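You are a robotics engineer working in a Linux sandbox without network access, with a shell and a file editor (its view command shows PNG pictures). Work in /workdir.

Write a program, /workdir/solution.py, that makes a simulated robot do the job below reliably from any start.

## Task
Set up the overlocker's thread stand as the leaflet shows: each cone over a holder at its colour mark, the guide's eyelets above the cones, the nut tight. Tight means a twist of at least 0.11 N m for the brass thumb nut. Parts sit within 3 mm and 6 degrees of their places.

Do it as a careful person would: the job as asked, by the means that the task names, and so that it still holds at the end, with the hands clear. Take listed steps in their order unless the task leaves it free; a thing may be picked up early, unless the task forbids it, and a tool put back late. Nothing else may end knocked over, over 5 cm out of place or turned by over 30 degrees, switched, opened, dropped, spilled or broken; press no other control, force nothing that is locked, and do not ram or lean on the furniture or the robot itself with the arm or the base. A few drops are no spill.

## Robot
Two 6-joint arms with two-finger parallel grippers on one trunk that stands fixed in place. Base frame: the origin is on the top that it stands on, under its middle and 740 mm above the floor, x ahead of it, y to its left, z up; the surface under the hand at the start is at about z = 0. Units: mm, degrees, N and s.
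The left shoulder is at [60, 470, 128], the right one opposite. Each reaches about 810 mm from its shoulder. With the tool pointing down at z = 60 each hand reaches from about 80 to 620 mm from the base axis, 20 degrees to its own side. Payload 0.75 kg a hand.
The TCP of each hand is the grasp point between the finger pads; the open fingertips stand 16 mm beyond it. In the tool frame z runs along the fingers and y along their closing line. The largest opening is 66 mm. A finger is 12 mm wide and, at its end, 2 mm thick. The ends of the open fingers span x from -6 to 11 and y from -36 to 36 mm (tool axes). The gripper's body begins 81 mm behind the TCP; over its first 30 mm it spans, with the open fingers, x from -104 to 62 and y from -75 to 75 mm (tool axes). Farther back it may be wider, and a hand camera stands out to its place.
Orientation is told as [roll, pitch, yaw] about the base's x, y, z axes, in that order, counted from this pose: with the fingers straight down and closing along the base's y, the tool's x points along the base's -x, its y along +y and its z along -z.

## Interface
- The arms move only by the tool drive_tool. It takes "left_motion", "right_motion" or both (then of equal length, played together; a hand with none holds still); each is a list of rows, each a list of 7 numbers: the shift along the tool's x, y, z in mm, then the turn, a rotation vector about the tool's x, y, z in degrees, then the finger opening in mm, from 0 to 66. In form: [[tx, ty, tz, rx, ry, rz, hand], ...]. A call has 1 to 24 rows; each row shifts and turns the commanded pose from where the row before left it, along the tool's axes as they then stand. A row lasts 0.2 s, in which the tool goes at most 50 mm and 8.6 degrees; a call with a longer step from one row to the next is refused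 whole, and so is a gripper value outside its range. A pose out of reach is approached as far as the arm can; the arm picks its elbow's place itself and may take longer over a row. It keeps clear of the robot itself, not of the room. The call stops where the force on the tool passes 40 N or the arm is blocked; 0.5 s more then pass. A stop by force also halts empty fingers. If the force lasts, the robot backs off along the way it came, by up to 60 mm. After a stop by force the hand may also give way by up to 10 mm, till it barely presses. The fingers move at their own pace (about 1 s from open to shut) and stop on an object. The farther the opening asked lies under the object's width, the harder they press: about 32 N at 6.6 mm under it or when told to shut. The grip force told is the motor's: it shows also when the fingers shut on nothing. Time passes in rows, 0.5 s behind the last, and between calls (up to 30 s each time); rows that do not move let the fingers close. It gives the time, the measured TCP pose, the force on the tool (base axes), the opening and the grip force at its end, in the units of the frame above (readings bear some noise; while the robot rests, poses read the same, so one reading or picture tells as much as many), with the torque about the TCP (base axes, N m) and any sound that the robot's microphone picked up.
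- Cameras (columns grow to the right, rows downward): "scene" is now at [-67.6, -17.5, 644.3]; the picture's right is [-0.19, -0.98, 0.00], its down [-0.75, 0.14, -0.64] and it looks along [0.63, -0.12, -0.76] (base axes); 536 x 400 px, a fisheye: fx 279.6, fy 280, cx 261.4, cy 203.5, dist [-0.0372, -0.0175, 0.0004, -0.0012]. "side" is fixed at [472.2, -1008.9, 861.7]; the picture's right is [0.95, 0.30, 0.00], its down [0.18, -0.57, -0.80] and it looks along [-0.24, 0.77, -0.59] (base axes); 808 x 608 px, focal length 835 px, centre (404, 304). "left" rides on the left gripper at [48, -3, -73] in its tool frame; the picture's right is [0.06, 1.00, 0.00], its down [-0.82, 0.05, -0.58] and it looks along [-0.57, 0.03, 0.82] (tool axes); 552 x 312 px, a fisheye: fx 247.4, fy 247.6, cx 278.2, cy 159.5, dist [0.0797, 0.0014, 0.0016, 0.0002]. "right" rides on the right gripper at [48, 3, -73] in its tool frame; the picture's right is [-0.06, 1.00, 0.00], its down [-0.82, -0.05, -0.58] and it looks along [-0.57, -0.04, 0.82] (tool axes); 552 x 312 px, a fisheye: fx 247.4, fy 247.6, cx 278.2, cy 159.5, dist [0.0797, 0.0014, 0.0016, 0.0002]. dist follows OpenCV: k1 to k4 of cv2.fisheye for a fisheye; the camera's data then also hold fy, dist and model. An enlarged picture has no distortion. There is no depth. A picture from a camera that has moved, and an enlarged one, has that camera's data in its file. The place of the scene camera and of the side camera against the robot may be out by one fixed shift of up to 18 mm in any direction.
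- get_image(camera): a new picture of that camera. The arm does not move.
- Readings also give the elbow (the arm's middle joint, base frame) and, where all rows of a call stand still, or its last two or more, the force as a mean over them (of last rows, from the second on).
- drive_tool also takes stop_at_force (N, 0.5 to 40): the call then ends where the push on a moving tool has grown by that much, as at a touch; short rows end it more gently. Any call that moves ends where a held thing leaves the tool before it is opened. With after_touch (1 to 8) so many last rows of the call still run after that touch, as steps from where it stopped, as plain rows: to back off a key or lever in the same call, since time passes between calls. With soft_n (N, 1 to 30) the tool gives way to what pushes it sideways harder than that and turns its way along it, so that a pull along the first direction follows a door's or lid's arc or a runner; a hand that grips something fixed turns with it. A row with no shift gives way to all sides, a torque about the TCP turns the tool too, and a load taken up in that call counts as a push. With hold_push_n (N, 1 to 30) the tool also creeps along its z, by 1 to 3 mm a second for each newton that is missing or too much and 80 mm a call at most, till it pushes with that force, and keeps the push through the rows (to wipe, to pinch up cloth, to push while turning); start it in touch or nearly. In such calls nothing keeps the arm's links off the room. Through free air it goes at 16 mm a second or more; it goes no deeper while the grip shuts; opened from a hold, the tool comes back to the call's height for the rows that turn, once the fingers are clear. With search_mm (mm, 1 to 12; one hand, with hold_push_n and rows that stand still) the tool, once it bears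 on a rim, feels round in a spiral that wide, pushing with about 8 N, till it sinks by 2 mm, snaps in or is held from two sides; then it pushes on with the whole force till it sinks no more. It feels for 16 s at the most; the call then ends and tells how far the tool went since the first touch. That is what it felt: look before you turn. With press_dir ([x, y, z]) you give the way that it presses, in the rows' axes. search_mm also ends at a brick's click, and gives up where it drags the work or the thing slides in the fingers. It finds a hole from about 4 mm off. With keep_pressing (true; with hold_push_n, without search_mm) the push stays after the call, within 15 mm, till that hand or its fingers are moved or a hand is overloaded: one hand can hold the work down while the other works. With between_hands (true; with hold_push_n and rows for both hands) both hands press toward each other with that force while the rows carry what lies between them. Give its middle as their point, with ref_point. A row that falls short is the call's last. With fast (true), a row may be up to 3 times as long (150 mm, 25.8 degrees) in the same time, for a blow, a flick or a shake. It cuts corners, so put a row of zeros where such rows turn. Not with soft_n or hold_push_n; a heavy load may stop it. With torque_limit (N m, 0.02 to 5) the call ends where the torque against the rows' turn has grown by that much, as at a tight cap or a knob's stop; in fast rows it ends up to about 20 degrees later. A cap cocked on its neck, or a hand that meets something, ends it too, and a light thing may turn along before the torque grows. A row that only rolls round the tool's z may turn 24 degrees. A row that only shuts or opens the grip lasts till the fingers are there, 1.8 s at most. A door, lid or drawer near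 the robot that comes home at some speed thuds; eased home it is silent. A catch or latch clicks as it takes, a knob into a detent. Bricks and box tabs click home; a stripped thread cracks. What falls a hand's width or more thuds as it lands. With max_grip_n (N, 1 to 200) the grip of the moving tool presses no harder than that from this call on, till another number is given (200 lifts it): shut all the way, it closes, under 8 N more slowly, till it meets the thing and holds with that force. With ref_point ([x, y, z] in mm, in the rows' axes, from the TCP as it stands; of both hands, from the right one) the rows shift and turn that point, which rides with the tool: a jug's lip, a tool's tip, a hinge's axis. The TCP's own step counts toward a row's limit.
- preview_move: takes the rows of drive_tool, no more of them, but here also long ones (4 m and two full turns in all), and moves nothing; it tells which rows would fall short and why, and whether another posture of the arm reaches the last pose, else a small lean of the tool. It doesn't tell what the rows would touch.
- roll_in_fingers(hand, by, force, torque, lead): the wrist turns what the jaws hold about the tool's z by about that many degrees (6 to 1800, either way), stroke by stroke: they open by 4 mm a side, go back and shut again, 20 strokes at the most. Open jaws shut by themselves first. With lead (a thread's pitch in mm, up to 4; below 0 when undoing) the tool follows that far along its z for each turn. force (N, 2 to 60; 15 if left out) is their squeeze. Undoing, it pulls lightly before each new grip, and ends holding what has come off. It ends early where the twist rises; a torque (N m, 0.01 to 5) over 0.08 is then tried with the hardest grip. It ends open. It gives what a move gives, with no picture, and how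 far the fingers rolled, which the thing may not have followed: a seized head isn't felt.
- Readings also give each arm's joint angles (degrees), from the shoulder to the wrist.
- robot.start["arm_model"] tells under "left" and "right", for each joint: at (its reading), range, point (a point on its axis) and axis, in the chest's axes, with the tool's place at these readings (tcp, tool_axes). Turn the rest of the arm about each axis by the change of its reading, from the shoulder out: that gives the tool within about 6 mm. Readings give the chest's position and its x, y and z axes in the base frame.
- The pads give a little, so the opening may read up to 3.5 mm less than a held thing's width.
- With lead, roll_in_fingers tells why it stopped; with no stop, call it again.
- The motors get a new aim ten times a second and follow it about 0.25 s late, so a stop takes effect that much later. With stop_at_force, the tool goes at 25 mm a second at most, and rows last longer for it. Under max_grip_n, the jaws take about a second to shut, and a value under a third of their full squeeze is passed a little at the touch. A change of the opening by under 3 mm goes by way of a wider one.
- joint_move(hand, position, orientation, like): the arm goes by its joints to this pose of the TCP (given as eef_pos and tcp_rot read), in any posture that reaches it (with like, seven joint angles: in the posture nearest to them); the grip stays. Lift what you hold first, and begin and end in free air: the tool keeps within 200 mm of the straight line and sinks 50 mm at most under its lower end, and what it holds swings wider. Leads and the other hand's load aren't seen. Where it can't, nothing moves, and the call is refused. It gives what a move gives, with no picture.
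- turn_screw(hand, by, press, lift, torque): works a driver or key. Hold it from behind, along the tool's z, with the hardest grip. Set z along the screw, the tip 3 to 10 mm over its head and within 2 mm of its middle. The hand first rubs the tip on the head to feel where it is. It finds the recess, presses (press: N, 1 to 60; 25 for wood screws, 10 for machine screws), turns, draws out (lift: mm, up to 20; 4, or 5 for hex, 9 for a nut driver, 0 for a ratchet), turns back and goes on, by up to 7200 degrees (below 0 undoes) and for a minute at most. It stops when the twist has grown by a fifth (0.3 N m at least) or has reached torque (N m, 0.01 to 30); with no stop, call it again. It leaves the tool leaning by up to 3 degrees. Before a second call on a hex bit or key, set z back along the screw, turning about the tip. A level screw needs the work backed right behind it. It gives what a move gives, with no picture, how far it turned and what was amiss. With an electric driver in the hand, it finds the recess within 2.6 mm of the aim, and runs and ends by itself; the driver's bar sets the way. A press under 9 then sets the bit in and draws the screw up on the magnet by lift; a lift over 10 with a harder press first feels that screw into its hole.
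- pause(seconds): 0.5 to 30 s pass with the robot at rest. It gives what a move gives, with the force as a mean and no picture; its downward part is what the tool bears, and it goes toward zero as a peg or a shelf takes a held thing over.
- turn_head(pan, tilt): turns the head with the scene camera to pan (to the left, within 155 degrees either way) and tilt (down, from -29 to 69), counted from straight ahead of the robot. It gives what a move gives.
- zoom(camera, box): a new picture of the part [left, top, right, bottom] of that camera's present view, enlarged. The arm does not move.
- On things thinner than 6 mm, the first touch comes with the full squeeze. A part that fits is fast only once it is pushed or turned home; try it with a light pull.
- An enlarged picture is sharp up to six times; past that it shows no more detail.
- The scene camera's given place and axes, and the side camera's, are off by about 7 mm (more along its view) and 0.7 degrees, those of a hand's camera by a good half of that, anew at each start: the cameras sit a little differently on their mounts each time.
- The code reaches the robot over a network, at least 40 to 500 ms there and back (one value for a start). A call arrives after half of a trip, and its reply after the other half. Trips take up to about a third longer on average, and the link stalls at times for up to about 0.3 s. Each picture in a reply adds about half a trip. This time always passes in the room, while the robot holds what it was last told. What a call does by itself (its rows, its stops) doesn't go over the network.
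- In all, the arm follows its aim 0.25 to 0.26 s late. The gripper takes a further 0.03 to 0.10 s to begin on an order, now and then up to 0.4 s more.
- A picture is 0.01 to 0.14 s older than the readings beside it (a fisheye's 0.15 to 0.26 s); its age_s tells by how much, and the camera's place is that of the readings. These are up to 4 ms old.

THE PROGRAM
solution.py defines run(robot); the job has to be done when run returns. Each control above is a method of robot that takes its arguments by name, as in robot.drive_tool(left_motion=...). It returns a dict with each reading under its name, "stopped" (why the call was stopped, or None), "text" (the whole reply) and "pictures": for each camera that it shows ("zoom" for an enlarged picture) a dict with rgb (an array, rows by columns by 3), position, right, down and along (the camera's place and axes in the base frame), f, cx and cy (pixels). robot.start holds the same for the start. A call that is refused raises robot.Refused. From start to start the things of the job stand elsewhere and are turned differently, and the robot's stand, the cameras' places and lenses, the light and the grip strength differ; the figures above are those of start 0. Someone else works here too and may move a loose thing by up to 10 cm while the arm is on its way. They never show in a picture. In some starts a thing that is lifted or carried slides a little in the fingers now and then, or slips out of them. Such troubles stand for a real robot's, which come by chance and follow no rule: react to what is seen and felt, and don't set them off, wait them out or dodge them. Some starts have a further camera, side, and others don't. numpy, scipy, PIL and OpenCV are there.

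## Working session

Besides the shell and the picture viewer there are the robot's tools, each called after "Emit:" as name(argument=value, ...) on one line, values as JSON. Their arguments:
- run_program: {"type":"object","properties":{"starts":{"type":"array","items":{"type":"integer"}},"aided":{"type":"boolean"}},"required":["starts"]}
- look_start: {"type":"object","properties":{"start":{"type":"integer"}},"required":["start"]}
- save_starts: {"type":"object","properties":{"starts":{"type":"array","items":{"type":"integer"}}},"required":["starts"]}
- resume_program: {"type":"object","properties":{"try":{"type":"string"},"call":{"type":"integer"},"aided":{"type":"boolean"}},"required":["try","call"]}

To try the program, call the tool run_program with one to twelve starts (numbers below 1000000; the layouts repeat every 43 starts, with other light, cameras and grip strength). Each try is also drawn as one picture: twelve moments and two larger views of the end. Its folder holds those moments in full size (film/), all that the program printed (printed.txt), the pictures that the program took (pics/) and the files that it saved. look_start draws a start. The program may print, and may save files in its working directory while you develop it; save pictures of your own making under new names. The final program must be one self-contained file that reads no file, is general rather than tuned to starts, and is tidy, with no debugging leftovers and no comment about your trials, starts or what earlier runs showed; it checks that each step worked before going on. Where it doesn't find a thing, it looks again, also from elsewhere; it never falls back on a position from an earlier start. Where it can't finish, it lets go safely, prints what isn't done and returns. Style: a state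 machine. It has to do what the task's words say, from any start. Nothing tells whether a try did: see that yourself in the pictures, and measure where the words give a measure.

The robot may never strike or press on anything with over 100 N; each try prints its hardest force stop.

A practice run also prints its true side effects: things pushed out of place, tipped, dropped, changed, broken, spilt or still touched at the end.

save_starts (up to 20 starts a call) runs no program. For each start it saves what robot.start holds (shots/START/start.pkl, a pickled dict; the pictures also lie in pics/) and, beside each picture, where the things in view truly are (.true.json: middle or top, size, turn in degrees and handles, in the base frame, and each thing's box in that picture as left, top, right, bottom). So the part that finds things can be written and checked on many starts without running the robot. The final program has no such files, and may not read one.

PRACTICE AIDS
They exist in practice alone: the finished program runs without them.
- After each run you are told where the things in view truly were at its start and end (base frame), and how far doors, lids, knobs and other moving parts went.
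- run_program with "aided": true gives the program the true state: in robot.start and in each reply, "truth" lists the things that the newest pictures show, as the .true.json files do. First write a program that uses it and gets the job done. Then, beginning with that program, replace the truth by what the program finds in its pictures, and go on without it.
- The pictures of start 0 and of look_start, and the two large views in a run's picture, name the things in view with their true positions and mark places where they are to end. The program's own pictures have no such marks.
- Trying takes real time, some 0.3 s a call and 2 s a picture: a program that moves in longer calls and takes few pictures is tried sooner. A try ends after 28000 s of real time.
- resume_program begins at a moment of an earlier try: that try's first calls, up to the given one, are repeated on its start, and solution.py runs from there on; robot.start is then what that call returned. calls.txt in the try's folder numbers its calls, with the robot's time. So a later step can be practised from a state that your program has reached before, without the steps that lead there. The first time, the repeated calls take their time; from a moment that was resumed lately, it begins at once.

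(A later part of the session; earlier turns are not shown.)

```bash
cd /workdir && sed -n 240,300p src/b_vision.py; cat src/d_chain.py src/e_arm.py
```

```text
    pixel = view.project(apply(where, rows[:, :3]))
    tangent = unit(view.project(apply(where, rows[:, :3] + 0.1 * rows[:, 3:6])) - pixel)
    normal = np.c_[-tangent[:, 1], tangent[:, 0]]
    out = view.project(apply(where, rows[:, :3] + 0.1 * unit(rows[:, 6:9]))) - pixel
    return pixel, normal * np.where(np.sum(normal * out, 1) < 0, -1, 1)[:, None], tangent


def edge_strength(step, tone):
    """How well a colour step from inside to outside agrees with the tone of an edge."""
    agrees = (tone == EITHER) | (step[..., 2] * tone < 0)
    return np.linalg.norm(step, axis=-1) * agrees


def match_edges(view, rows, where, reach):
    """For each sample the pixel of the nearest fitting edge within reach, and its strength."""
    pixel, normal, tangent = image_edges(view, rows, where)
    offsets = np.arange(-reach - 1.5, reach + 1.6, 0.5)
    grid = pixel[:, None] + offsets[:, None] * normal[:, None]
    profile = sum(view.sample(view.tones, grid + k * tangent[:, None]) for k in (-1.2, 0, 1.2)) / 3
    height = edge_strength((profile[:, 4:] - profile[:, :-4]) / 2, rows[:, 9:10])
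    strength = height[:, 1:-1] / profile[:, 3:-3].mean(2)
    offsets = offsets[2:-2]
    left, mid, right = height[:, :-2], height[:, 1:-1], height[:, 2:]
    merit = np.sqrt(strength) * ((mid >= left) & (mid > right)) / (1 + (offsets[1:-1] / reach) ** 2)
    best, each = merit.argmax(1), np.arange(len(rows))
    left, mid, right = left[each, best], mid[each, best], right[each, best]
    fine = 0.25 * (left - right) / np.minimum(left - 2 * mid + right, -1e-9)
    found = pixel + (offsets[best + 1] + np.clip(fine, -0.5, 0.5))[:, None] * normal
    return found, strength[each, best] * (merit[each, best] > 0), view.contains(pixel)


def fit(shape, views, guess, sigma, covers=(), reaches=(8, 4, 2.5, 2), start=None):
    """Refines a shape's pose in the camera's frame on views taken from one place.

    sigma is how far the shape may be off the guess, along and about its own axes."""
    prior = np.diag(1 / np.array(sigma, float) ** 2)
    where = guess if start is None else start
    for reach in reaches:
        rows, _ = visible_edges(shape, where, covers, 1.0 + reach / 4)
        parts, expected = [], 0.0
        for view in views if len(rows) else ():
            found, strength, inside = match_edges(view, rows, where, reach)
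            good = inside & (strength > 0.012)
            parts.append(np.c_[rows[good, :6], view.rays(found[good]), strength[good],
                               rows[good, 10], np.full(good.sum(), view.f[0])])
            expected += rows[inside, 10].sum()
        if sum(map(len, parts)) < 8:
            return Fit(where)
        point, tangent, ray, rest = np.split(np.concatenate(parts), [3, 6, 9], axis=1)
        strength, worth, focal = rest.T
        trust = np.minimum(strength / 0.06, 1) * worth
        for width in np.geomspace(reach, max(0.5, reach / 5), 5):
            plane = unit(np.cross(ray @ where[:3, :3], tangent))
            sight = point - inv(where)[:3, 3]
            scale = focal / np.linalg.norm(sight, axis=1)
            miss = np.sum(plane * sight, 1) * scale
            slope = np.c_[plane, np.radians(np.cross(point, plane))] * scale[:, None]
            weight = trust / (1 + (miss / width) ** 2) ** 2 / max(1.0, reach / 3) ** 2
            information = slope.T @ (slope * weight[:, None]) + prior
            pull = slope.T @ (weight * miss) + prior @ untwist(inv(guess) @ where)
            where = where @ twist(-np.linalg.solve(information, pull))
# ---------------------------------------------------------------------------------- the arms

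JOINTS = [0, 1, 3, 4, 5, 6]     # the third of the seven readings is no joint
ELBOW_STRAIGHT = 11.3           # the elbow's reading at the arm's full stretch


class Chain:
    """The kinematics of one arm."""

    def __init__(self, model, chest):
        self.zero = np.array(model["at"], float)[JOINTS]
        self.limits = np.array(model["range"], float)[JOINTS]
        self.points = apply(chest, np.array(model["point"])[JOINTS])
        self.axes = unit(np.array(model["axis"])[JOINTS] @ chest[:3, :3].T)
        axes = Rotation.from_matrix(np.array(model["tool_axes"]).T).as_matrix()
        self.tool = chest @ pose(model["tcp"], axes)
        self.shoulder, elbow, wrist = self.points[[1, 2, 4]]
        self.stretch = norm(elbow - self.shoulder) + norm(wrist - elbow)
        self.wrist = apply(inv(self.tool), wrist)
        self.skew = np.array([np.cross(np.eye(3), axis) for axis in self.axes])

    def frames(self, q):
        """The tool's pose, and a point on each joint's axis and that axis."""
        angles = np.radians(q - self.zero)[:, None, None]
        turns = np.eye(3) + np.sin(angles) * self.skew + (1 - np.cos(angles)) * self.skew @ self.skew
        rotation, shift, points, axes = np.eye(3), np.zeros(3), [], []
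        for turn, point, axis in zip(turns, self.points, self.axes):
            points.append(rotation @ point + shift)
            axes.append(rotation @ axis)
            rotation = rotation @ turn
            shift = points[-1] - rotation @ point
        return pose(shift, rotation) @ self.tool, np.array(points), np.array(axes)

    def forward(self, q):
        return self.frames(q)[0]

    def jacobian(self, q):
        """The tool's pose, and its shift (mm) and turn (degrees) for a degree of each joint."""
        tool, points, axes = self.frames(q)
        return tool, np.c_[np.radians(np.cross(axes, tool[:3, 3] - points)), axes].T

    def slack(self, tool):
        """How far the arm is from its full stretch with the tool at this pose."""
        return self.stretch - norm(apply(tool, self.wrist) - self.shoulder)

    def self_clearance(self, tool):
        """How much nearer to the arm's own foot the robot lets the hand come."""
        return norm(apply(tool, (-20, 0, -64)) - (*self.shoulder[:2], 15)) - 205

    def forearm(self, tool):
        """Points along the forearm with the tool at this pose."""
        wrist = apply(tool, self.wrist)
        back = self.shoulder - wrist
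        rise = math.sqrt(max(0, self.stretch ** 2 - back @ back))
        elbow = (back + rise * unit(UP - unit(back) * unit(back)[2])) / 2
        return wrist + np.outer((0.17, 0.34, 0.51), elbow)

    def posture(self, tool):
        """Rough joint angles for a tool pose, with the elbow up."""
        out = apply(tool, self.wrist) - self.shoulder
        bend = 2 * math.degrees(math.acos(min(1.0, norm(out) / self.stretch)))
        upper = math.degrees(math.atan2(norm(out[:2]), out[2])) - bend / 2
        pitch = math.degrees(math.atan2(tool[:3, 2] @ level(heading(out)), tool[2, 2])) % 360
        side = math.copysign(1, self.shoulder[1])
        return vec(-side * heading(out), upper - ELBOW_STRAIGHT, bend + ELBOW_STRAIGHT, 0,
                   max(15, pitch - upper - bend), side * wrap(heading(-tool[:3, 0]) - heading(out)))

    def inverse(self, target, seed=None):
        """The joint angles near seed that give a tool pose, or None."""
        q = self.posture(target) if seed is None else np.array(seed, float)
        for _ in range(30 if self.slack(target) > 0 else 0):
            tool, jacobian = self.jacobian(q)
            miss = np.r_[target[:3, 3] - tool[:3, 3], rotvec(target[:3, :3] @ tool[:3, :3].T)]
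            if np.abs(miss).max() < 2e-3:
                return q
            step = np.linalg.solve(jacobian.T @ jacobian + 1e-5 * np.eye(6), jacobian.T @ miss)
            q += step * min(1.0, 20 / np.abs(step).max())
            q[2] = max(q[2], ELBOW_STRAIGHT + 0.5)
        return None


def read_tool(reply, hand):
    turn = Rotation.from_euler("xyz", reply[hand + "_tcp_rot"], degrees=True).as_matrix()
    return pose(reply[hand + "_eef_pos"], turn @ TOOL_DOWN)


class Trouble(Exception):
    """A step did not work out."""


class Stopped(Trouble):
    """A move ended early."""


OPEN = 66.0
ROW_MM, ROW_DEGREES, CALL_ROWS = 32.0, 7.0, 24
# How far friction and weight hold each joint off its aim while it turns up and while it turns
# down: a fixed share, and a share for each 100 mm of the lever at which the hand hangs.
LAG = np.array([[-0.13, -0.55, 0.15, -0.22, -0.3, -0.12], [0.18, 0.15, 1.0, 0.16, 0.15, 0.18]])
LAG_BY_LEVER = np.array([[0, 0.13, 0, 0.3, 0.3, 0], [0, 0.43, 0, 0.3, 0.3, 0]])
STEERING = [0, 4, 1]    # in fine work the foot and the wrist steer, and the shoulder lowers


class Arm:
    """One arm with its camera. It takes true poses in the table's frame.

    The joints' zero points, the camera's mount and the arm's foot are calibrated against what
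    the camera sees of the fingers and of the stand."""

    def __init__(self, robot, hand):
        self.robot, self.hand = robot, hand
        start = robot.start
        self.chain = Chain(start["arm_model"][hand], pose(start["chest position"]))
        self.read(start)
        self.lens = View(start["pictures"][hand])
        self.told_mount = inv(read_tool(start, hand)) @ self.lens.pose
        self.mount, self.offsets, self.foot = self.told_mount, np.zeros(6), np.zeros(3)
        self.finger_fits, self.sightings = [], []
        self.learnt_lag = np.zeros((2, 6))
        self.aim, self.aim_opening = self.q, OPEN
        self.failures = collections.Counter()   # by the kind of part and the lean of the grip

    def read(self, reply):
        told = np.array(reply[self.hand + "_joint angles"], float)[JOINTS]
        q = self.chain.inverse(read_tool(reply, self.hand), told)
        self.q = told if q is None else q
        self.opening = reply[self.hand + "_opening"]
        self.reply = reply
        return reply

    def tool_at(self, q):
        return shifted(self.chain.forward(q + self.offsets), self.foot)

    @property
    def tool(self):
        return self.tool_at(self.q)

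    def calibrate(self):
        """Fits the joints' zero points, the camera's mount and the foot to all that was seen."""
        def whitener(information, floor):
            spread = 0.5 * np.linalg.inv(information) + np.diag(np.square(floor))
            return np.linalg.cholesky(np.linalg.inv(spread)).T

        floor = vec(0.4, 0.4, 0.4, 0.08, 0.08, 0.08)
        fingers = [(inv(f.pose), whitener(f.information, 0.3 * floor)) for f in self.finger_fits]
        floors = [floor] * (len(self.sightings) - 1) + [0.2 * floor]    # the newest counts most
        stands = [(q, seen, stand, whitener(information, least))
                  for (q, seen, stand, information), least in zip(self.sightings, floors)]

        def misses(x):
            self.offsets, self.mount, self.foot = x[:6], self.told_mount @ twist(x[6:12]), x[12:]
            rows = [x / np.r_[np.full(6, 3.0), 6, 6, 6, 0.6, 0.6, 0.6, 12, 12, 1.5]]
            rows += [weigh @ untwist(seen @ inv(self.mount)) for seen, weigh in fingers]
            rows += [weigh @ untwist(seen @ inv(self.tool_at(q) @ self.mount) @ stand)
                     for q, seen, stand, weigh in stands]
            return np.concatenate(rows)

        x = np.r_[self.offsets, untwist(inv(self.told_mount) @ self.mount), self.foot]
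        for _ in range(3):
            miss = misses(x)
            slope = np.array([misses(x + 0.01 * step) - miss for step in np.eye(len(x))]).T / 0.01
            weight = np.ones(len(miss))
            for _ in range(4):
                step = np.linalg.lstsq(slope * weight[:, None], -miss * weight, rcond=None)[0]
                weight = (1 + ((miss + slope @ step) / 3) ** 2) ** -0.5
            x = x + step
            if np.abs(step).max() < 0.3:
                break
        misses(x)

    def solve(self, tool, seed=None):
        """The joint readings that put the tool at a true pose, or None."""
        q = self.chain.inverse(shifted(tool, -self.foot), None if seed is None else seed + self.offsets)
        return None if q is None else q - self.offsets

    def slack(self, tool):
        """How far the arm is from its full stretch with the tool at a true pose."""
        return self.chain.slack(shifted(tool, -self.foot))

    def drawn_in(self, tool, distance, slack=4.0):
        """The pose moved toward the shoulder by this much, or as much more as brings it in reach."""
        inward = unit((self.chain.shoulder - tool[:3, 3]) * (1, 1, 0))
        distance = min(distance, max(0, norm((self.chain.shoulder - tool[:3, 3])[:2]) - 230))
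        while self.slack(shifted(tool, inward * distance)) < slack and distance < 300:
            distance += 5
        return shifted(tool, inward * distance)

    def band(self, q):
        """The two ends of the range in which friction holds each joint off its aim."""
        tool, points, axes = self.chain.frames(q)
        lever = np.sum(np.cross(UP, apply(tool, (0, 0, -100)) - points) * axes, 1) / 100
        return LAG + LAG_BY_LEVER * lever + self.learnt_lag

    def drive(self, aims, opening=None, **options):
        """Plays one row for each set of aimed joint angles."""
        self.aim_opening = self.aim_opening if opening is None else opening
        aims = self.paced(aims)
        for first in range(0, len(aims), CALL_ROWS):
            poses = [self.chain.forward(q) for q in [self.aim, *aims[first:first + CALL_ROWS]]]
            rows = [[*untwist(inv(a) @ b).tolist(), float(self.aim_opening)]
                    for a, b in zip(poses, poses[1:])]
            reply = self.read(self.robot.drive_tool(**{self.hand + "_motion": rows}, **options))
            self.aim = self.q if reply["stopped"] else aims[first + len(rows) - 1]
            if reply["stopped"]:
                raise Stopped(reply["stopped"])
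            if "out of reach" in reply["text"]:
                self.sync()
                raise Stopped(f"the {self.hand} arm falls short")

    def aims_for(self, path):
        """Aims that lead the joints along a path, their friction allowed for."""
        aims, q, lag = [], self.q, self.q - self.aim
        for ahead in path:
            lag = np.clip(lag - 12 * (ahead - q), *self.band(ahead))
            aims.append(ahead - lag)
            q = ahead
        return aims

    def joints_for(self, tools):
        path = [self.q]
        for tool in tools:
            path.append(self.solve(tool, path[-1]))
            if path[-1] is None:
                raise Trouble(f"the {self.hand} arm cannot reach {tool[:3, 3].round()}")
        return path[1:]

    def paced(self, aims):
        """The same aims, with more between those that lie too far apart for one row."""
        out, ahead = [self.aim], list(aims)
        while ahead:
            step = untwist(inv(self.chain.forward(out[-1])) @ self.chain.forward(ahead[0]))
            if norm(step[:3]) > 48 or norm(step[3:]) > 8.3:
                ahead.insert(0, (out[-1] + ahead[0]) / 2)
            else:
                out.append(ahead.pop(0))
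        return out[1:]

    def follow(self, path, opening=None, free=True):
        """Leads the joints along a path. In free air, where they end tells of their friction."""
        aims = self.aims_for(path)
        self.drive(aims + aims[-1:], opening)
        if free and self.slack(self.tool) > 8:
            at_edge = np.abs(path[-1] - aims[-1] - self.band(path[-1])) < 1e-6
            low, high = LAG + self.learnt_lag + 0.4 * at_edge * np.clip(self.q - path[-1], -0.6, 0.6)
            half = np.maximum(high - low, 0.4 * (LAG[1] - LAG[0])) / 2
            self.learnt_lag = np.clip((low + high) / 2 + np.outer((-1, 1), half) - LAG, -1.2, 1.2)

    def between(self, a, b, share):
        """A pose on the way from a to b that swings round the shoulder."""
        ends = []
        for tool in (a, b):
            out = tool[:3, 3] - self.chain.shoulder
            own = rot(-UP * heading(out)) @ tool[:3, :3]
            yaw = heading(np.cross(own[:, 1], UP))
            ends.append(np.r_[norm(out[:2]), heading(out), tool[2, 3], yaw,
                              rotvec(rot(-UP * yaw) @ own @ TOOL_DOWN)])
        radius, bearing, height, yaw, *lean = ends[0] + share * (ends[1] - ends[0])
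        place = self.chain.shoulder * (1, 1, 0) + radius * level(bearing) + height * UP
        return pose(place, rot(UP * (bearing + yaw)) @ rot(lean) @ TOOL_DOWN)

    def route(self, corners, pace=1.0):
        """Poses, one a row, through the corners; it starts and ends gently."""
        path = []
        for a, b in zip(corners, corners[1:]):
            middle = self.between(a, b, 0.5)
            steps = [untwist(inv(p) @ q) for p, q in ((a, middle), (middle, b))]
            rows = sum(max(norm(s[:3]) / ROW_MM, norm(s[3:]) / ROW_DEGREES) for s in steps) / pace
            if rows < 1e-3:
                continue
            speeds = np.minimum(1, 0.34 * (1 + np.arange(math.ceil(rows) + 2)))
            speeds = np.minimum(speeds, speeds[::-1])
            path += [self.between(a, b, share) for share in np.cumsum(speeds) / speeds.sum()]
        return path

    def move(self, *corners, opening=None, pace=1.0, free=True):
        tools = self.route([self.tool, *corners], pace) or corners[-1:]
        self.follow(self.joints_for(tools), opening, free)

    def steering(self, point):
        """How a point of the tool moves for a degree of each steering joint."""
        tool, jacobian = self.chain.jacobian(self.q + self.offsets)
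        swing = np.cross(np.radians(jacobian[3:].T), tool[:3, :3] @ point).T
        return (jacobian[:3] + swing)[:, STEERING]

    def raised(self, tool, height):
        """The pose from which the shoulder alone lowers the tool by so much to the given one."""
        q = self.joints_for([tool])[0]
        q[1] += height / self.chain.jacobian(q)[1][2, 1]
        return self.tool_at(q)

    def creep(self, point, target, gap, tolerance):
        """Steers a point of the tool to where the shoulder alone takes it down the gap to a target."""
        for _ in range(12):
            slope = self.steering(point)
            turns = np.linalg.solve(slope, target - apply(self.tool, point))
            height = -slope[2, 2] * turns[2]
            if norm(slope[:, :2] @ turns[:2]) < tolerance and 0 < height < gap + 1.5:
                return True
            wanted = height > (gap + 1, gap + 1, gap + 1)
            wanted[:2] = np.linalg.norm(slope * turns, axis=0)[:2] > 0.5 * tolerance
            turns[2] = np.clip(gap - height, -3, 3) / slope[2, 2] * (wanted[2] or height <= 0)
            step = np.zeros(6)
            step[STEERING] = turns * (0.8 * wanted[0], 0.8 * wanted[1], 1)
            self.follow([self.q + step])
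        return False

    def lower(self, depth):
        """Lowers the shoulder's aim: the tool sinks by depth, or presses with about half as many N."""
        step = np.eye(6)[1] * -depth / self.steering(np.zeros(3))[2, 2]
        count = math.ceil(abs(depth) / 2)
        self.follow([self.q + step * (i + 1) / count for i in range(count)], free=False)

    def stir(self, point, radius, phase):
        """Leads the aim of a point of the tool once round a level circle, and back."""
        slope, aims = self.steering(point), []
        for angle in phase + np.arange(0, 361, 45):
            aims.append(self.aim.copy())
            aims[-1][STEERING] += np.linalg.solve(slope, radius * level(angle))
        self.drive(aims + [self.aim])

    def wind(self, tools, torque):
        """Turns what the fingers hold through some poses; True if it resists with this torque."""
        aims = self.aims_for(self.joints_for(tools))
        try:
            self.drive(aims + aims[-1:], torque_limit=torque)
        except Stopped as stop:
            if "torque" not in str(stop):
                raise
            return True
        return False

    def relax(self):
        """Takes the aim to where the joints stand, so that the tool presses on nothing."""
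        self.drive(list(np.linspace(self.aim, self.q - self.band(self.q).mean(0), 3)[1:]))

    def grip(self, opening):
        self.drive([self.aim], opening)

    def holds(self):
        return self.aim_opening == 0 and self.opening > 3

    def withdraw(self, distance=50.0):
        """Opens the hand and draws it back along its fingers."""
        if self.aim_opening == 0:
            self.relax()
            self.grip(min(OPEN, self.opening + 16))
        self.move(self.drawn_in(backed(self.tool, 20), 0), pace=0.3, free=False)
        self.move(self.drawn_in(backed(self.tool, distance - 20), 0), opening=OPEN, pace=0.6)

    def put_down(self, depth):
        """Lowers the hand by depth, or till its load touches something."""
        tools = self.route([self.tool, shifted(self.tool, -depth * UP)], pace=0.2)
        with contextlib.suppress(Stopped):
            self.drive(self.aims_for(self.joints_for(tools)), stop_at_force=20)

    def sync(self):
        """Gives the joints a known aim, at which they stay where they are. Rows let the aim drift."""
        aim = self.q - self.band(self.q).mean(0)
        told = self.chain.forward(aim)
        angles = Rotation.from_matrix(told[:3, :3] @ TOOL_DOWN).as_euler("xyz", degrees=True)
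        with contextlib.suppress(self.robot.Refused):
            self.read(self.robot.joint_move(hand=self.hand, position=told[:3, 3].tolist(),
                                            orientation=angles.tolist(),
                                            like=self.reply[self.hand + "_joint angles"]))
            self.aim = aim

    def parking(self):
        bearing = math.copysign(12, self.chain.shoulder[1])
        place = self.chain.shoulder * (1, 1, 0) + 240 * level(bearing) + 250 * UP
        return pose(place, tool_rotation(bearing))

    def parked(self):
        return norm((self.tool - self.parking())[:3, 3]) < 25
```

```bash
cd /workdir && cat src/f_head.py src/g_hand.py src/i_scene.py
```

```text
# ---------------------------------------------------------------------------- finding things

TABLE_X, TABLE_Y = (-100, 700), (-600, 600)
HEAD_VIEWS = ((0, 56), (35, 56), (-35, 56), (0, 40))


def zoom_on(robot, camera, lens, points, least):
    """An enlarged picture of some points in the camera's frame."""
    pixels = np.clip(lens.project(points), 0, lens.size)
    low, high = pixels.min(0), pixels.max(0)
    half = np.clip((high - low).max(), least, lens.size[1]) / 2
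    middle = np.clip((low + high) / 2, half, lens.size - half)
    box = [int(v) for v in (*(middle - half), *(middle + half))]
    return View(robot.zoom(camera=camera, box=box)["pictures"]["zoom"])


def grown(points, margin):
    """Points that lie round the given ones by a margin."""
    return (np.reshape(points, (-1, 1, 3)) + margin * np.r_[np.eye(3), -np.eye(3)]).reshape(-1, 3)


class Eye:
    """Finds things in a camera's view: by their colours first, then by their edges, enlarged."""

    def __init__(self, robot, name):
        self.robot, self.name = robot, name
        self.view = self.soft = self.camera = self.white = None
        self.maps, self.blinds = {}, []     # blinds: what rides along and hides a part of the view
        self.news = 1.0                     # where the picture has changed, from 0 to 1

    def take_picture(self):
        self.view = View(self.robot.get_image(camera=self.name)["pictures"][self.name])
        self.soft, self.maps = cv2.GaussianBlur(self.view.rgb, (0, 0), 0.6), {}

    def pixels(self, points):
        return self.view.project(apply(inv(self.camera), points))

    def colours(self, points):
        return View.sample(self.soft, self.pixels(points)[None])[0]

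    def hidden(self, points, covers):
        """The share of some points that the camera does not see."""
        hidden = ~self.view.contains(self.pixels(points))
        for shape, at in covers:
            hidden |= shape.hides(apply(inv(at), self.camera[:3, 3]), apply(inv(at), points), 2.0)
        return hidden.mean()

    def table_colour(self):
        points = np.mgrid[100:550:10, -400:400:10, 0:1].reshape(3, -1).T
        return np.median(self.colours(points[self.view.contains(self.pixels(points))]), 0)

    def tint_map(self, tint):
        if tint.startswith("not "):
            return 1 - self.tint_map(tint[4:])
        if tint not in self.maps:
            share = likeness(self.soft, self.white, tint.removeprefix("new "))
            self.maps[tint] = np.float32(share * self.news if tint.startswith("new ") else share)
        return self.maps[tint]

    def scores(self, kind, places, yaws):
        """How well the picture's colours agree with the thing standing at each place."""
        score = np.ones(len(places))
        cos, sin = np.cos(np.radians(yaws))[:, None], np.sin(np.radians(yaws))[:, None]
        for tint, (x, y, z) in ((tint, points.T) for tint, points in kind.tints.items()):
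            hopeful = np.flatnonzero(score > 0.12)
            for i in np.array_split(hopeful, 1 + len(hopeful) // 30000) if len(hopeful) else ():
                turned_x, turned_y = cos[i] * x - sin[i] * y, sin[i] * x + cos[i] * y
                points = np.stack([turned_x, turned_y, 0 * cos[i] + z], -1) + places[i, None]
                score[i] *= View.sample(self.tint_map(tint), self.pixels(points)).mean(1)
        return score

    def proposals(self, kind, ground, count, covers=()):
        """The likeliest poses of a thing; ground takes places to those where a thing can stand."""
        step = 3 if kind.size < 30 else 5 if kind.size < 100 else 7
        places = np.mgrid[slice(*TABLE_X, step), slice(*TABLE_Y, step), 0:1].reshape(3, -1).T
        places = ground(places.astype(float))
        tint, points = next(iter(kind.tints.items()))
        pixels = self.pixels(places + points.mean(0) * (kind.period > 0, 1, 1))
        nearby = cv2.dilate(self.tint_map(tint), np.ones((5, 5), np.uint8))
        likely = np.concatenate([View.sample(nearby, some[None])[0]
                                 for some in np.array_split(pixels, 6)])
        places = places[(likely > 0.25) & self.view.contains(pixels, 0)]
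        if not len(places):
            return []
        sight = places - self.camera[:3, 3]
        turns = [np.degrees(np.arctan2(sight[:, 1], sight[:, 0]))]
        if kind.period:
            span = 24 if kind in (PLATE, LEAFLET) else kind.period / 2
            step = 4 if kind.size > 100 else 10
            turns = [np.full(len(places), yaw) for yaw in np.arange(-span, span, step)]
        scores = np.array([self.scores(kind, places, yaws) for yaws in turns])
        yaws, scores = np.array(turns)[scores.argmax(0), np.arange(len(places))], scores.max(0)
        found = []
        while len(found) < count and scores.max() > 0.1:
            best = scores.argmax()
            guess = upright(*places[best], yaws[best])
            found += [guess] * int(self.hidden(apply(guess, points), covers) < 0.75)
            scores[np.linalg.norm(places - places[best], axis=1) < 0.7 * kind.size] = 0
        return found

    def examine(self, kind, guess, covers=(), sigma=(15, 15, 1, 0.2, 0.2, 8)):
        """Fits a thing's edges near a guess, in an enlarged picture."""
        back, eye = inv(self.camera), self.camera[:3, 3]
        corners = apply(guess, kind.shape.edges(apply(inv(guess), eye))[:, :3])
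        views = [zoom_on(self.robot, self.name, self.view, apply(back, grown(corners, 20)), 80)]
        covers = [(shape, back @ at) for shape, at in covers] + self.blinds
        offsets, lifts = twists(sliding(15, 1.5, 6 * bool(kind.period), 1.5)), [0]
        if isinstance(kind, Fallen):        # it may be tilted, and rest on other things
            offsets, lifts = twists(sliding(20, 2, 12 * bool(kind.period), 3)), [0, 40]
            sigma = (25, 25, 25, 12, 12, 12)
        turns = (0, 180) if kind.period and (len(lifts) > 1 or kind is GUIDE) else (0,)
        fits = [Fit(back @ guess)]
        for turn, lift in itertools.product(turns, lifts):
            up = (eye - corners.mean(0)) * lift / (eye - corners.mean(0))[2]
            middle = back @ shifted(guess, up) @ upright(0, 0, 0, turn)
            fits += [fit(kind.shape, views, middle, sigma, covers, start=start)
                     for start in search(kind.shape, views, middle @ offsets, covers, blur=2, keep=2)]
        best = max(fits, key=lambda f: f.support * (f.count > 20))
        best.pose = self.camera @ best.pose
        return best

    def find(self, kind, count, ground, covers):
        """Up to so many standing things of a kind, as pairs of their support and their pose."""
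        found = []
        for guess in self.proposals(kind, ground, count + 4) if count else ():
            seen = self.examine(kind, guess, covers)
            if seen.support > 0.6 and all(apart(seen.pose, other) > 20 for _, other in found):
                found.append((seen.support, upright(*seen.pose[:2, 3], guess[2, 3], yaw_of(seen.pose))))
            if sum(support > 0.8 for support, _ in found) == count:
                break
        return sorted(found, key=lambda pair: -pair[0])[:count]

    def find_fallen(self, kind, ground, covers):
        """One fit after another of a part that rests in any way."""
        for form in kind.fallen:
            for guess in self.proposals(form, ground, 2, covers):
                seen = self.examine(form, guess, covers)
                if seen.count > 0.15 * len(kind.points):
                    yield Fit(seen.pose @ form.rest, seen.support)

    def misses(self, kind, where, covers):
        """Whether a thing that should be in plain view is not there."""
        hidden = self.hidden(apply(where, next(iter(kind.tints.values()))), covers)
        yaw = yaw_of(where) if kind.period else heading(where[:3, 3] - self.camera[:3, 3])
        if hidden > 0.3 or self.scores(kind, where[None, :3, 3], vec(yaw))[0] > 0.25:
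            return False
        seen = self.examine(kind, where, covers)
        return seen.support < 0.55 or apart(seen.pose, where) > 7


class Head(Eye):
    def __init__(self, robot):
        super().__init__(robot, "scene")
        self.correction = np.eye(4)     # from the camera's told pose to its true one
        self.table = None               # the table's colour against the plate's
        self.angles, self.memory = None, {}

    def look(self, pan, tilt):
        self.robot.turn_head(pan=pan, tilt=tilt)
        self.take_picture()
        self.camera, self.angles, self.news = self.view.pose @ self.correction, (pan, tilt), 1.0
        if self.angles in self.memory:
            change = np.log((self.soft + 12) / (self.memory[self.angles] + 12))
            change = np.abs(cv2.GaussianBlur(change, (0, 0), 1) - np.median(change, (0, 1))).max(-1)
            change = cv2.morphologyEx(change, cv2.MORPH_CLOSE, np.ones((7, 7), np.uint8))
            self.news = np.clip(change / 0.05 - 0.8, 0, 1)

    def remember(self):
        """Keeps the picture, so that a later one tells what has changed."""
        self.memory[self.angles] = self.soft

    def find_plate(self):
        """The stand's pose, or None. The plate also gives the white and the camera's true tilt."""
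        table = self.colours(np.mgrid[100:450:10, -300:300:10, 0:1].reshape(3, -1).T)
        self.white = np.median(table[table.sum(1) > np.percentile(table.sum(1), 90)], 0)
        for guess in self.proposals(PLATE, lambda places: places[places[:, 0] > 80], 3):
            seen = self.examine(PLATE, guess, sigma=(20, 20, 12, 1, 1, 8))
            if seen.support > 0.7:
                stand = upright(*seen.pose[:2, 3], 0, yaw_of(seen.pose))
                self.camera = stand @ inv(seen.pose) @ self.camera
                self.correction = inv(self.view.pose) @ self.camera
                self.white = np.median(self.colours(apply(stand, PLATE.tints["white"])), 0)
                self.table, self.maps = self.table_colour() / self.white, {}
                return stand
        return None

    def marks(self, stand):
        """The colour of the mark at each pin, from the robot's left to its right."""
        spots = [apply(stand, along_y((y - 10, y, y + 10), MARK_X, PLATE_TOP)) for y in PIN_YS]
        seen = [np.median(self.colours(points), 0) for points in spots]
        return max(itertools.permutations(THREADS),
                   key=lambda order: sum(np.log(likeness(colour, self.white, tint) + 1e-12)
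                                         for colour, tint in zip(seen, order)))


class HandEye(Eye):
    """A hand's camera as it stands now. It takes its white from the table's colour."""

    def __init__(self, arm, head):
        super().__init__(arm.robot, arm.hand)
        arm.read(self.robot.pause(seconds=0.5))
        self.take_picture()
        self.camera = arm.tool @ arm.mount
        self.white = self.table_colour() / head.table
        self.blinds = [(finger_solids(arm.opening), inv(arm.mount))]


# -------------------------------------------------------------------------- the hand cameras

def around(where, pivot, offsets):
    """Poses near where: shifted and turned by offsets in the frame pivot."""
    return pivot @ twists(offsets) @ inv(pivot) @ where


class Sight:
    """An enlarged picture from a hand's camera while the arm rests."""

    def __init__(self, arm, points):
        """It shows the points, which are given in the table's frame."""
        self.arm = arm
        seen = apply(inv(arm.tool @ arm.mount), points)
        least = np.clip(20000 / norm(seen.mean(0)), 110, 300)
        self.view = zoom_on(arm.robot, arm.hand, arm.lens, seen[seen[:, 2] > 10], least)
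        before = arm.q
        arm.read(arm.robot.pause(seconds=0.5))
        self.q, self.opening = (before + arm.q) / 2, arm.opening

    @property
    def tool(self):
        return self.arm.tool_at(self.q)

    @property
    def camera(self):
        return self.tool @ self.arm.mount

    def covers(self, things):
        back = inv(self.camera)
        fingers = finger_solids(self.opening), inv(self.arm.mount)
        return [fingers] + [(shape, back @ at) for shape, at in things]

    def find(self, shape, guess, sigma, near, things=()):
        """Fits a shape near a guess, setting out from the best of the poses near."""
        covers, back = self.covers(things), inv(self.camera)
        fits = [fit(shape, [self.view], back @ guess, sigma, covers, start=start)
                for start in search(shape, [self.view], back @ near, covers, blur=2)]
        best = max(fits, key=lambda f: f.support, default=Fit(back @ guess))
        best.pose = self.camera @ best.pose
        return best

    def fix_fingers(self):
        """Calibrates the camera's mount on the fingertips."""
        shape, guess = finger_outline(self.opening), inv(self.arm.told_mount)
        spans = [(2, 1)] * 3 if self.arm.finger_fits else [(11, 1), (11, 1), (10, 2)]
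        near = inv(self.arm.mount) @ twists(grid(*spans))
        fits = [fit(shape, [self.view], guess, (5, 5, 5, 0.4, 0.4, 0.4), start=start)
                for start in search(shape, [self.view], near, blur=2, keep=8, apart=2)]
        best = max(fits, key=lambda f: f.support, default=None)
        if best is None or best.support < 0.85:
            return False
        self.arm.finger_fits.append(best)
        self.arm.calibrate()
        return True

    def fix_stand(self, shape, stand, things):
        """Calibrates the arm on the stand, so that it is truest in its present posture."""
        guess, covers = inv(self.camera) @ stand, self.covers(things)
        span = (9, 3.5, 2)[min(len(self.arm.sightings), 2)]
        turns = np.pad(grid((span, 0.7), (span, 0.7), (span // 3 * 2, 3)), ((0, 0), (3, 0)))
        sigma = (30, 30, 30, 6, 6, 6) if len(self.arm.sightings) < 3 else (4, 4, 4, 1, 1, 1)
        starts = search(shape, [self.view], twists(turns) @ guess, covers, blur=2.5, keep=4, apart=4)
        fits = [fit(shape, [self.view], guess, sigma, covers, (10, 6, 4, 2.5, 2), start)
                for start in starts]
        best = max(fits, key=lambda f: f.support * math.sqrt(f.count), default=None)
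        if best is None or best.support < 0.68 or best.count < 60:
            return False
        self.arm.sightings.append((self.q, inv(best.pose), stand, best.information))
        self.arm.calibrate()
        return True


# ------------------------------------------------------------------ what is known of the table

STEPS = ([HOLDER], list(CONES.values()), [LOWER], [UPPER], [GUIDE], [NUT])
KINDS = tuple(itertools.chain(*STEPS))


class Part:
    """A loose part: where it is (None while that is unknown), and the seat that it fills."""

    def __init__(self, kind):
        self.kind, self.pose, self.seat = kind, None, None
        self.cleared = False        # it can still be fetched when its turn comes
        self.dropped = False        # it may have fallen over, or onto other things
        self.doubts = 0             # how often it could not be fetched from where it was seen
        self.searches = self.moves = 0

    def lose(self, dropped=False):
        self.pose = self.seat = None
        self.cleared, self.dropped = False, self.dropped or dropped

    def doubt(self):
        self.doubts += 1
        self.lose()

    def put(self, where):
        self.pose, self.cleared, self.dropped = where, False, where[2, 2] < 0.99
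        self.doubts, self.searches, self.moves = 0, 0, self.moves + 1

    def place(self, seen):
        self.pose = seen
        if not self.astray():
            self.pose = upright(*seen[:3, 3], yaw_of(seen))

    def astray(self):
        """Whether it has come to rest in another way than standing on the table."""
        known = self.pose is not None
        return known and self.dropped and (self.pose[2, 2] < 0.995 or self.pose[2, 3] > 7)

    def least_support(self):
        """How well a find must fit to be taken for this part."""
        return 0.76 - 0.15 * min(self.searches, 1) + 0.05 * self.doubts


class Seat:
    def __init__(self, kind, where):
        self.kind, self.pose = kind, where
        self.step = next(i for i, kinds in enumerate(STEPS) if kind in kinds)


class Scene:
    """The stand with its seats, the loose parts, and the fixtures that are in the way."""

    def __init__(self, arms, stand, marks):
        self.stand, self.robot_body = stand, (robot_shape(arms), np.eye(4))
        self.fixtures = {PLATE: (PLATE.shape, stand)}
        self.parts = [Part(kind) for kind in (HOLDER,) * 3 + KINDS]
        places = [(HOLDER, PIN_X, y) for y in PIN_YS[::-1]]
        places += [(CONES[tint], PIN_X, y) for tint, y in zip(marks, PIN_YS)]
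        places += [(kind, 0, 0) for kind in (LOWER, UPPER, GUIDE, NUT)]
        self.seats = [Seat(kind, stand @ pose((x, y, kind.seat))) for kind, x, y in places]

    def part_of(self, kind):
        return next(part for part in self.parts if part.kind is kind)

    def open_seats(self):
        return [seat for seat in self.seats if all(part.seat is not seat for part in self.parts)]

    def loose(self, kind):
        return [part for part in self.parts
                if part.kind is kind and part.pose is not None and not part.seat]

    def lost(self, kinds=KINDS):
        return [part for part in self.parts if part.kind in kinds and part.pose is None]

    def things(self, without=None):
        """The shape and pose of all that is on the table."""
        return [*self.fixtures.values()] + [(part.kind.shape, part.pose) for part in self.parts
                                            if part is not without and part.pose is not None]

    def room(self, without=None):
        return Room([self.robot_body] + self.things(without))

    def room_at(self, step):
        """What will be in the way at a step, when the parts before it are in their seats."""
        seated = [(seat.kind.shape, seat.pose) for seat in self.seats if seat.step < step]
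        return Room([self.robot_body, *self.fixtures.values()] + seated)

    def landmark(self, held=None):
        """The plate and the parts that stand firmly on it as one shape, and all other things."""
        shape = Shape().add(PLATE.shape)
        others = [thing for kind, thing in self.fixtures.items() if kind is not PLATE]
        for part in self.parts:
            if part.seat and part.kind not in MATES:
                shape.add(part.kind.shape, (inv(self.stand) @ part.pose)[:3, 3])
            elif part.pose is not None and part is not held:
                others.append((part.kind.shape, part.pose))
        return shape, others

    def free(self, places):
        """Those of the places on the table that no known thing stands on."""
        room = self.room()
        return np.concatenate([some[room.distance(some + 5 * UP, table=False) > 2]
                               for some in np.array_split(places, 1 + len(places) // 5000)])

    def floor(self, places):
        """The places on the table, or on the plate where that covers it."""
        off = np.abs(apply(inv(self.stand), places) - PLATE_MIDDLE)
        return np.c_[places[:, :2], PLATE_TOP * np.all(off[:, :2] < PLATE_SIZE[:2] / 2, 1)]

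    def verify(self, eye):
        """Forgets the places of the loose parts that a camera does not see there any more."""
        for part in self.parts:
            standing = part in self.loose(part.kind) and not part.astray()
            if standing and eye.misses(part.kind, part.pose, self.things(part)):
                part.lose()

    def seek(self, eye, thorough=False):
        """Looks in a camera's view for all that has no known place."""
        for kind, shape in ((LEAFLET, LEAFLET.shape), (RACK, EMPTY_RACK)):
            for _, where in eye.find(kind, int(kind not in self.fixtures), self.free, []):
                self.fixtures[kind] = shape, where
                for mast in self.lost(IN_RACK) if kind is RACK else ():
                    mast.pose = where @ IN_RACK[mast.kind]
        for kind in KINDS:
            lost = self.lost([kind])
            finds = eye.find(kind, len(lost), self.free, self.things())
            for part, (support, where) in itertools.zip_longest(lost, finds, fillvalue=(0, None)):
                if support < 0.9 and (part.dropped or thorough):
                    fallen = self.seek_fallen(eye, kind)
                    if fallen.support > max(support, part.least_support()):
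                        support, where, part.dropped = fallen.support, fallen.pose, True
                if support > part.least_support():
                    part.pose = where

    def seek_fallen(self, eye, kind):
        """The best fit of a part that rests on something and owes no edges to the known parts."""
        known = [self.robot_body] + self.things()[len(self.fixtures):]
        masks = [(Silhouette().add(shape, edges=False), at) for shape, at in known]
        best, room = Fit(None), self.room()
        for seen in eye.find_fallen(kind, self.floor, masks + [*self.fixtures.values()]):
            if abs(room.distance(apply(seen.pose, kind.outline)).min()) < 12:
                best = max(best, seen, key=lambda f: f.support)
            if best.support > 0.9:
                break
        return best
```

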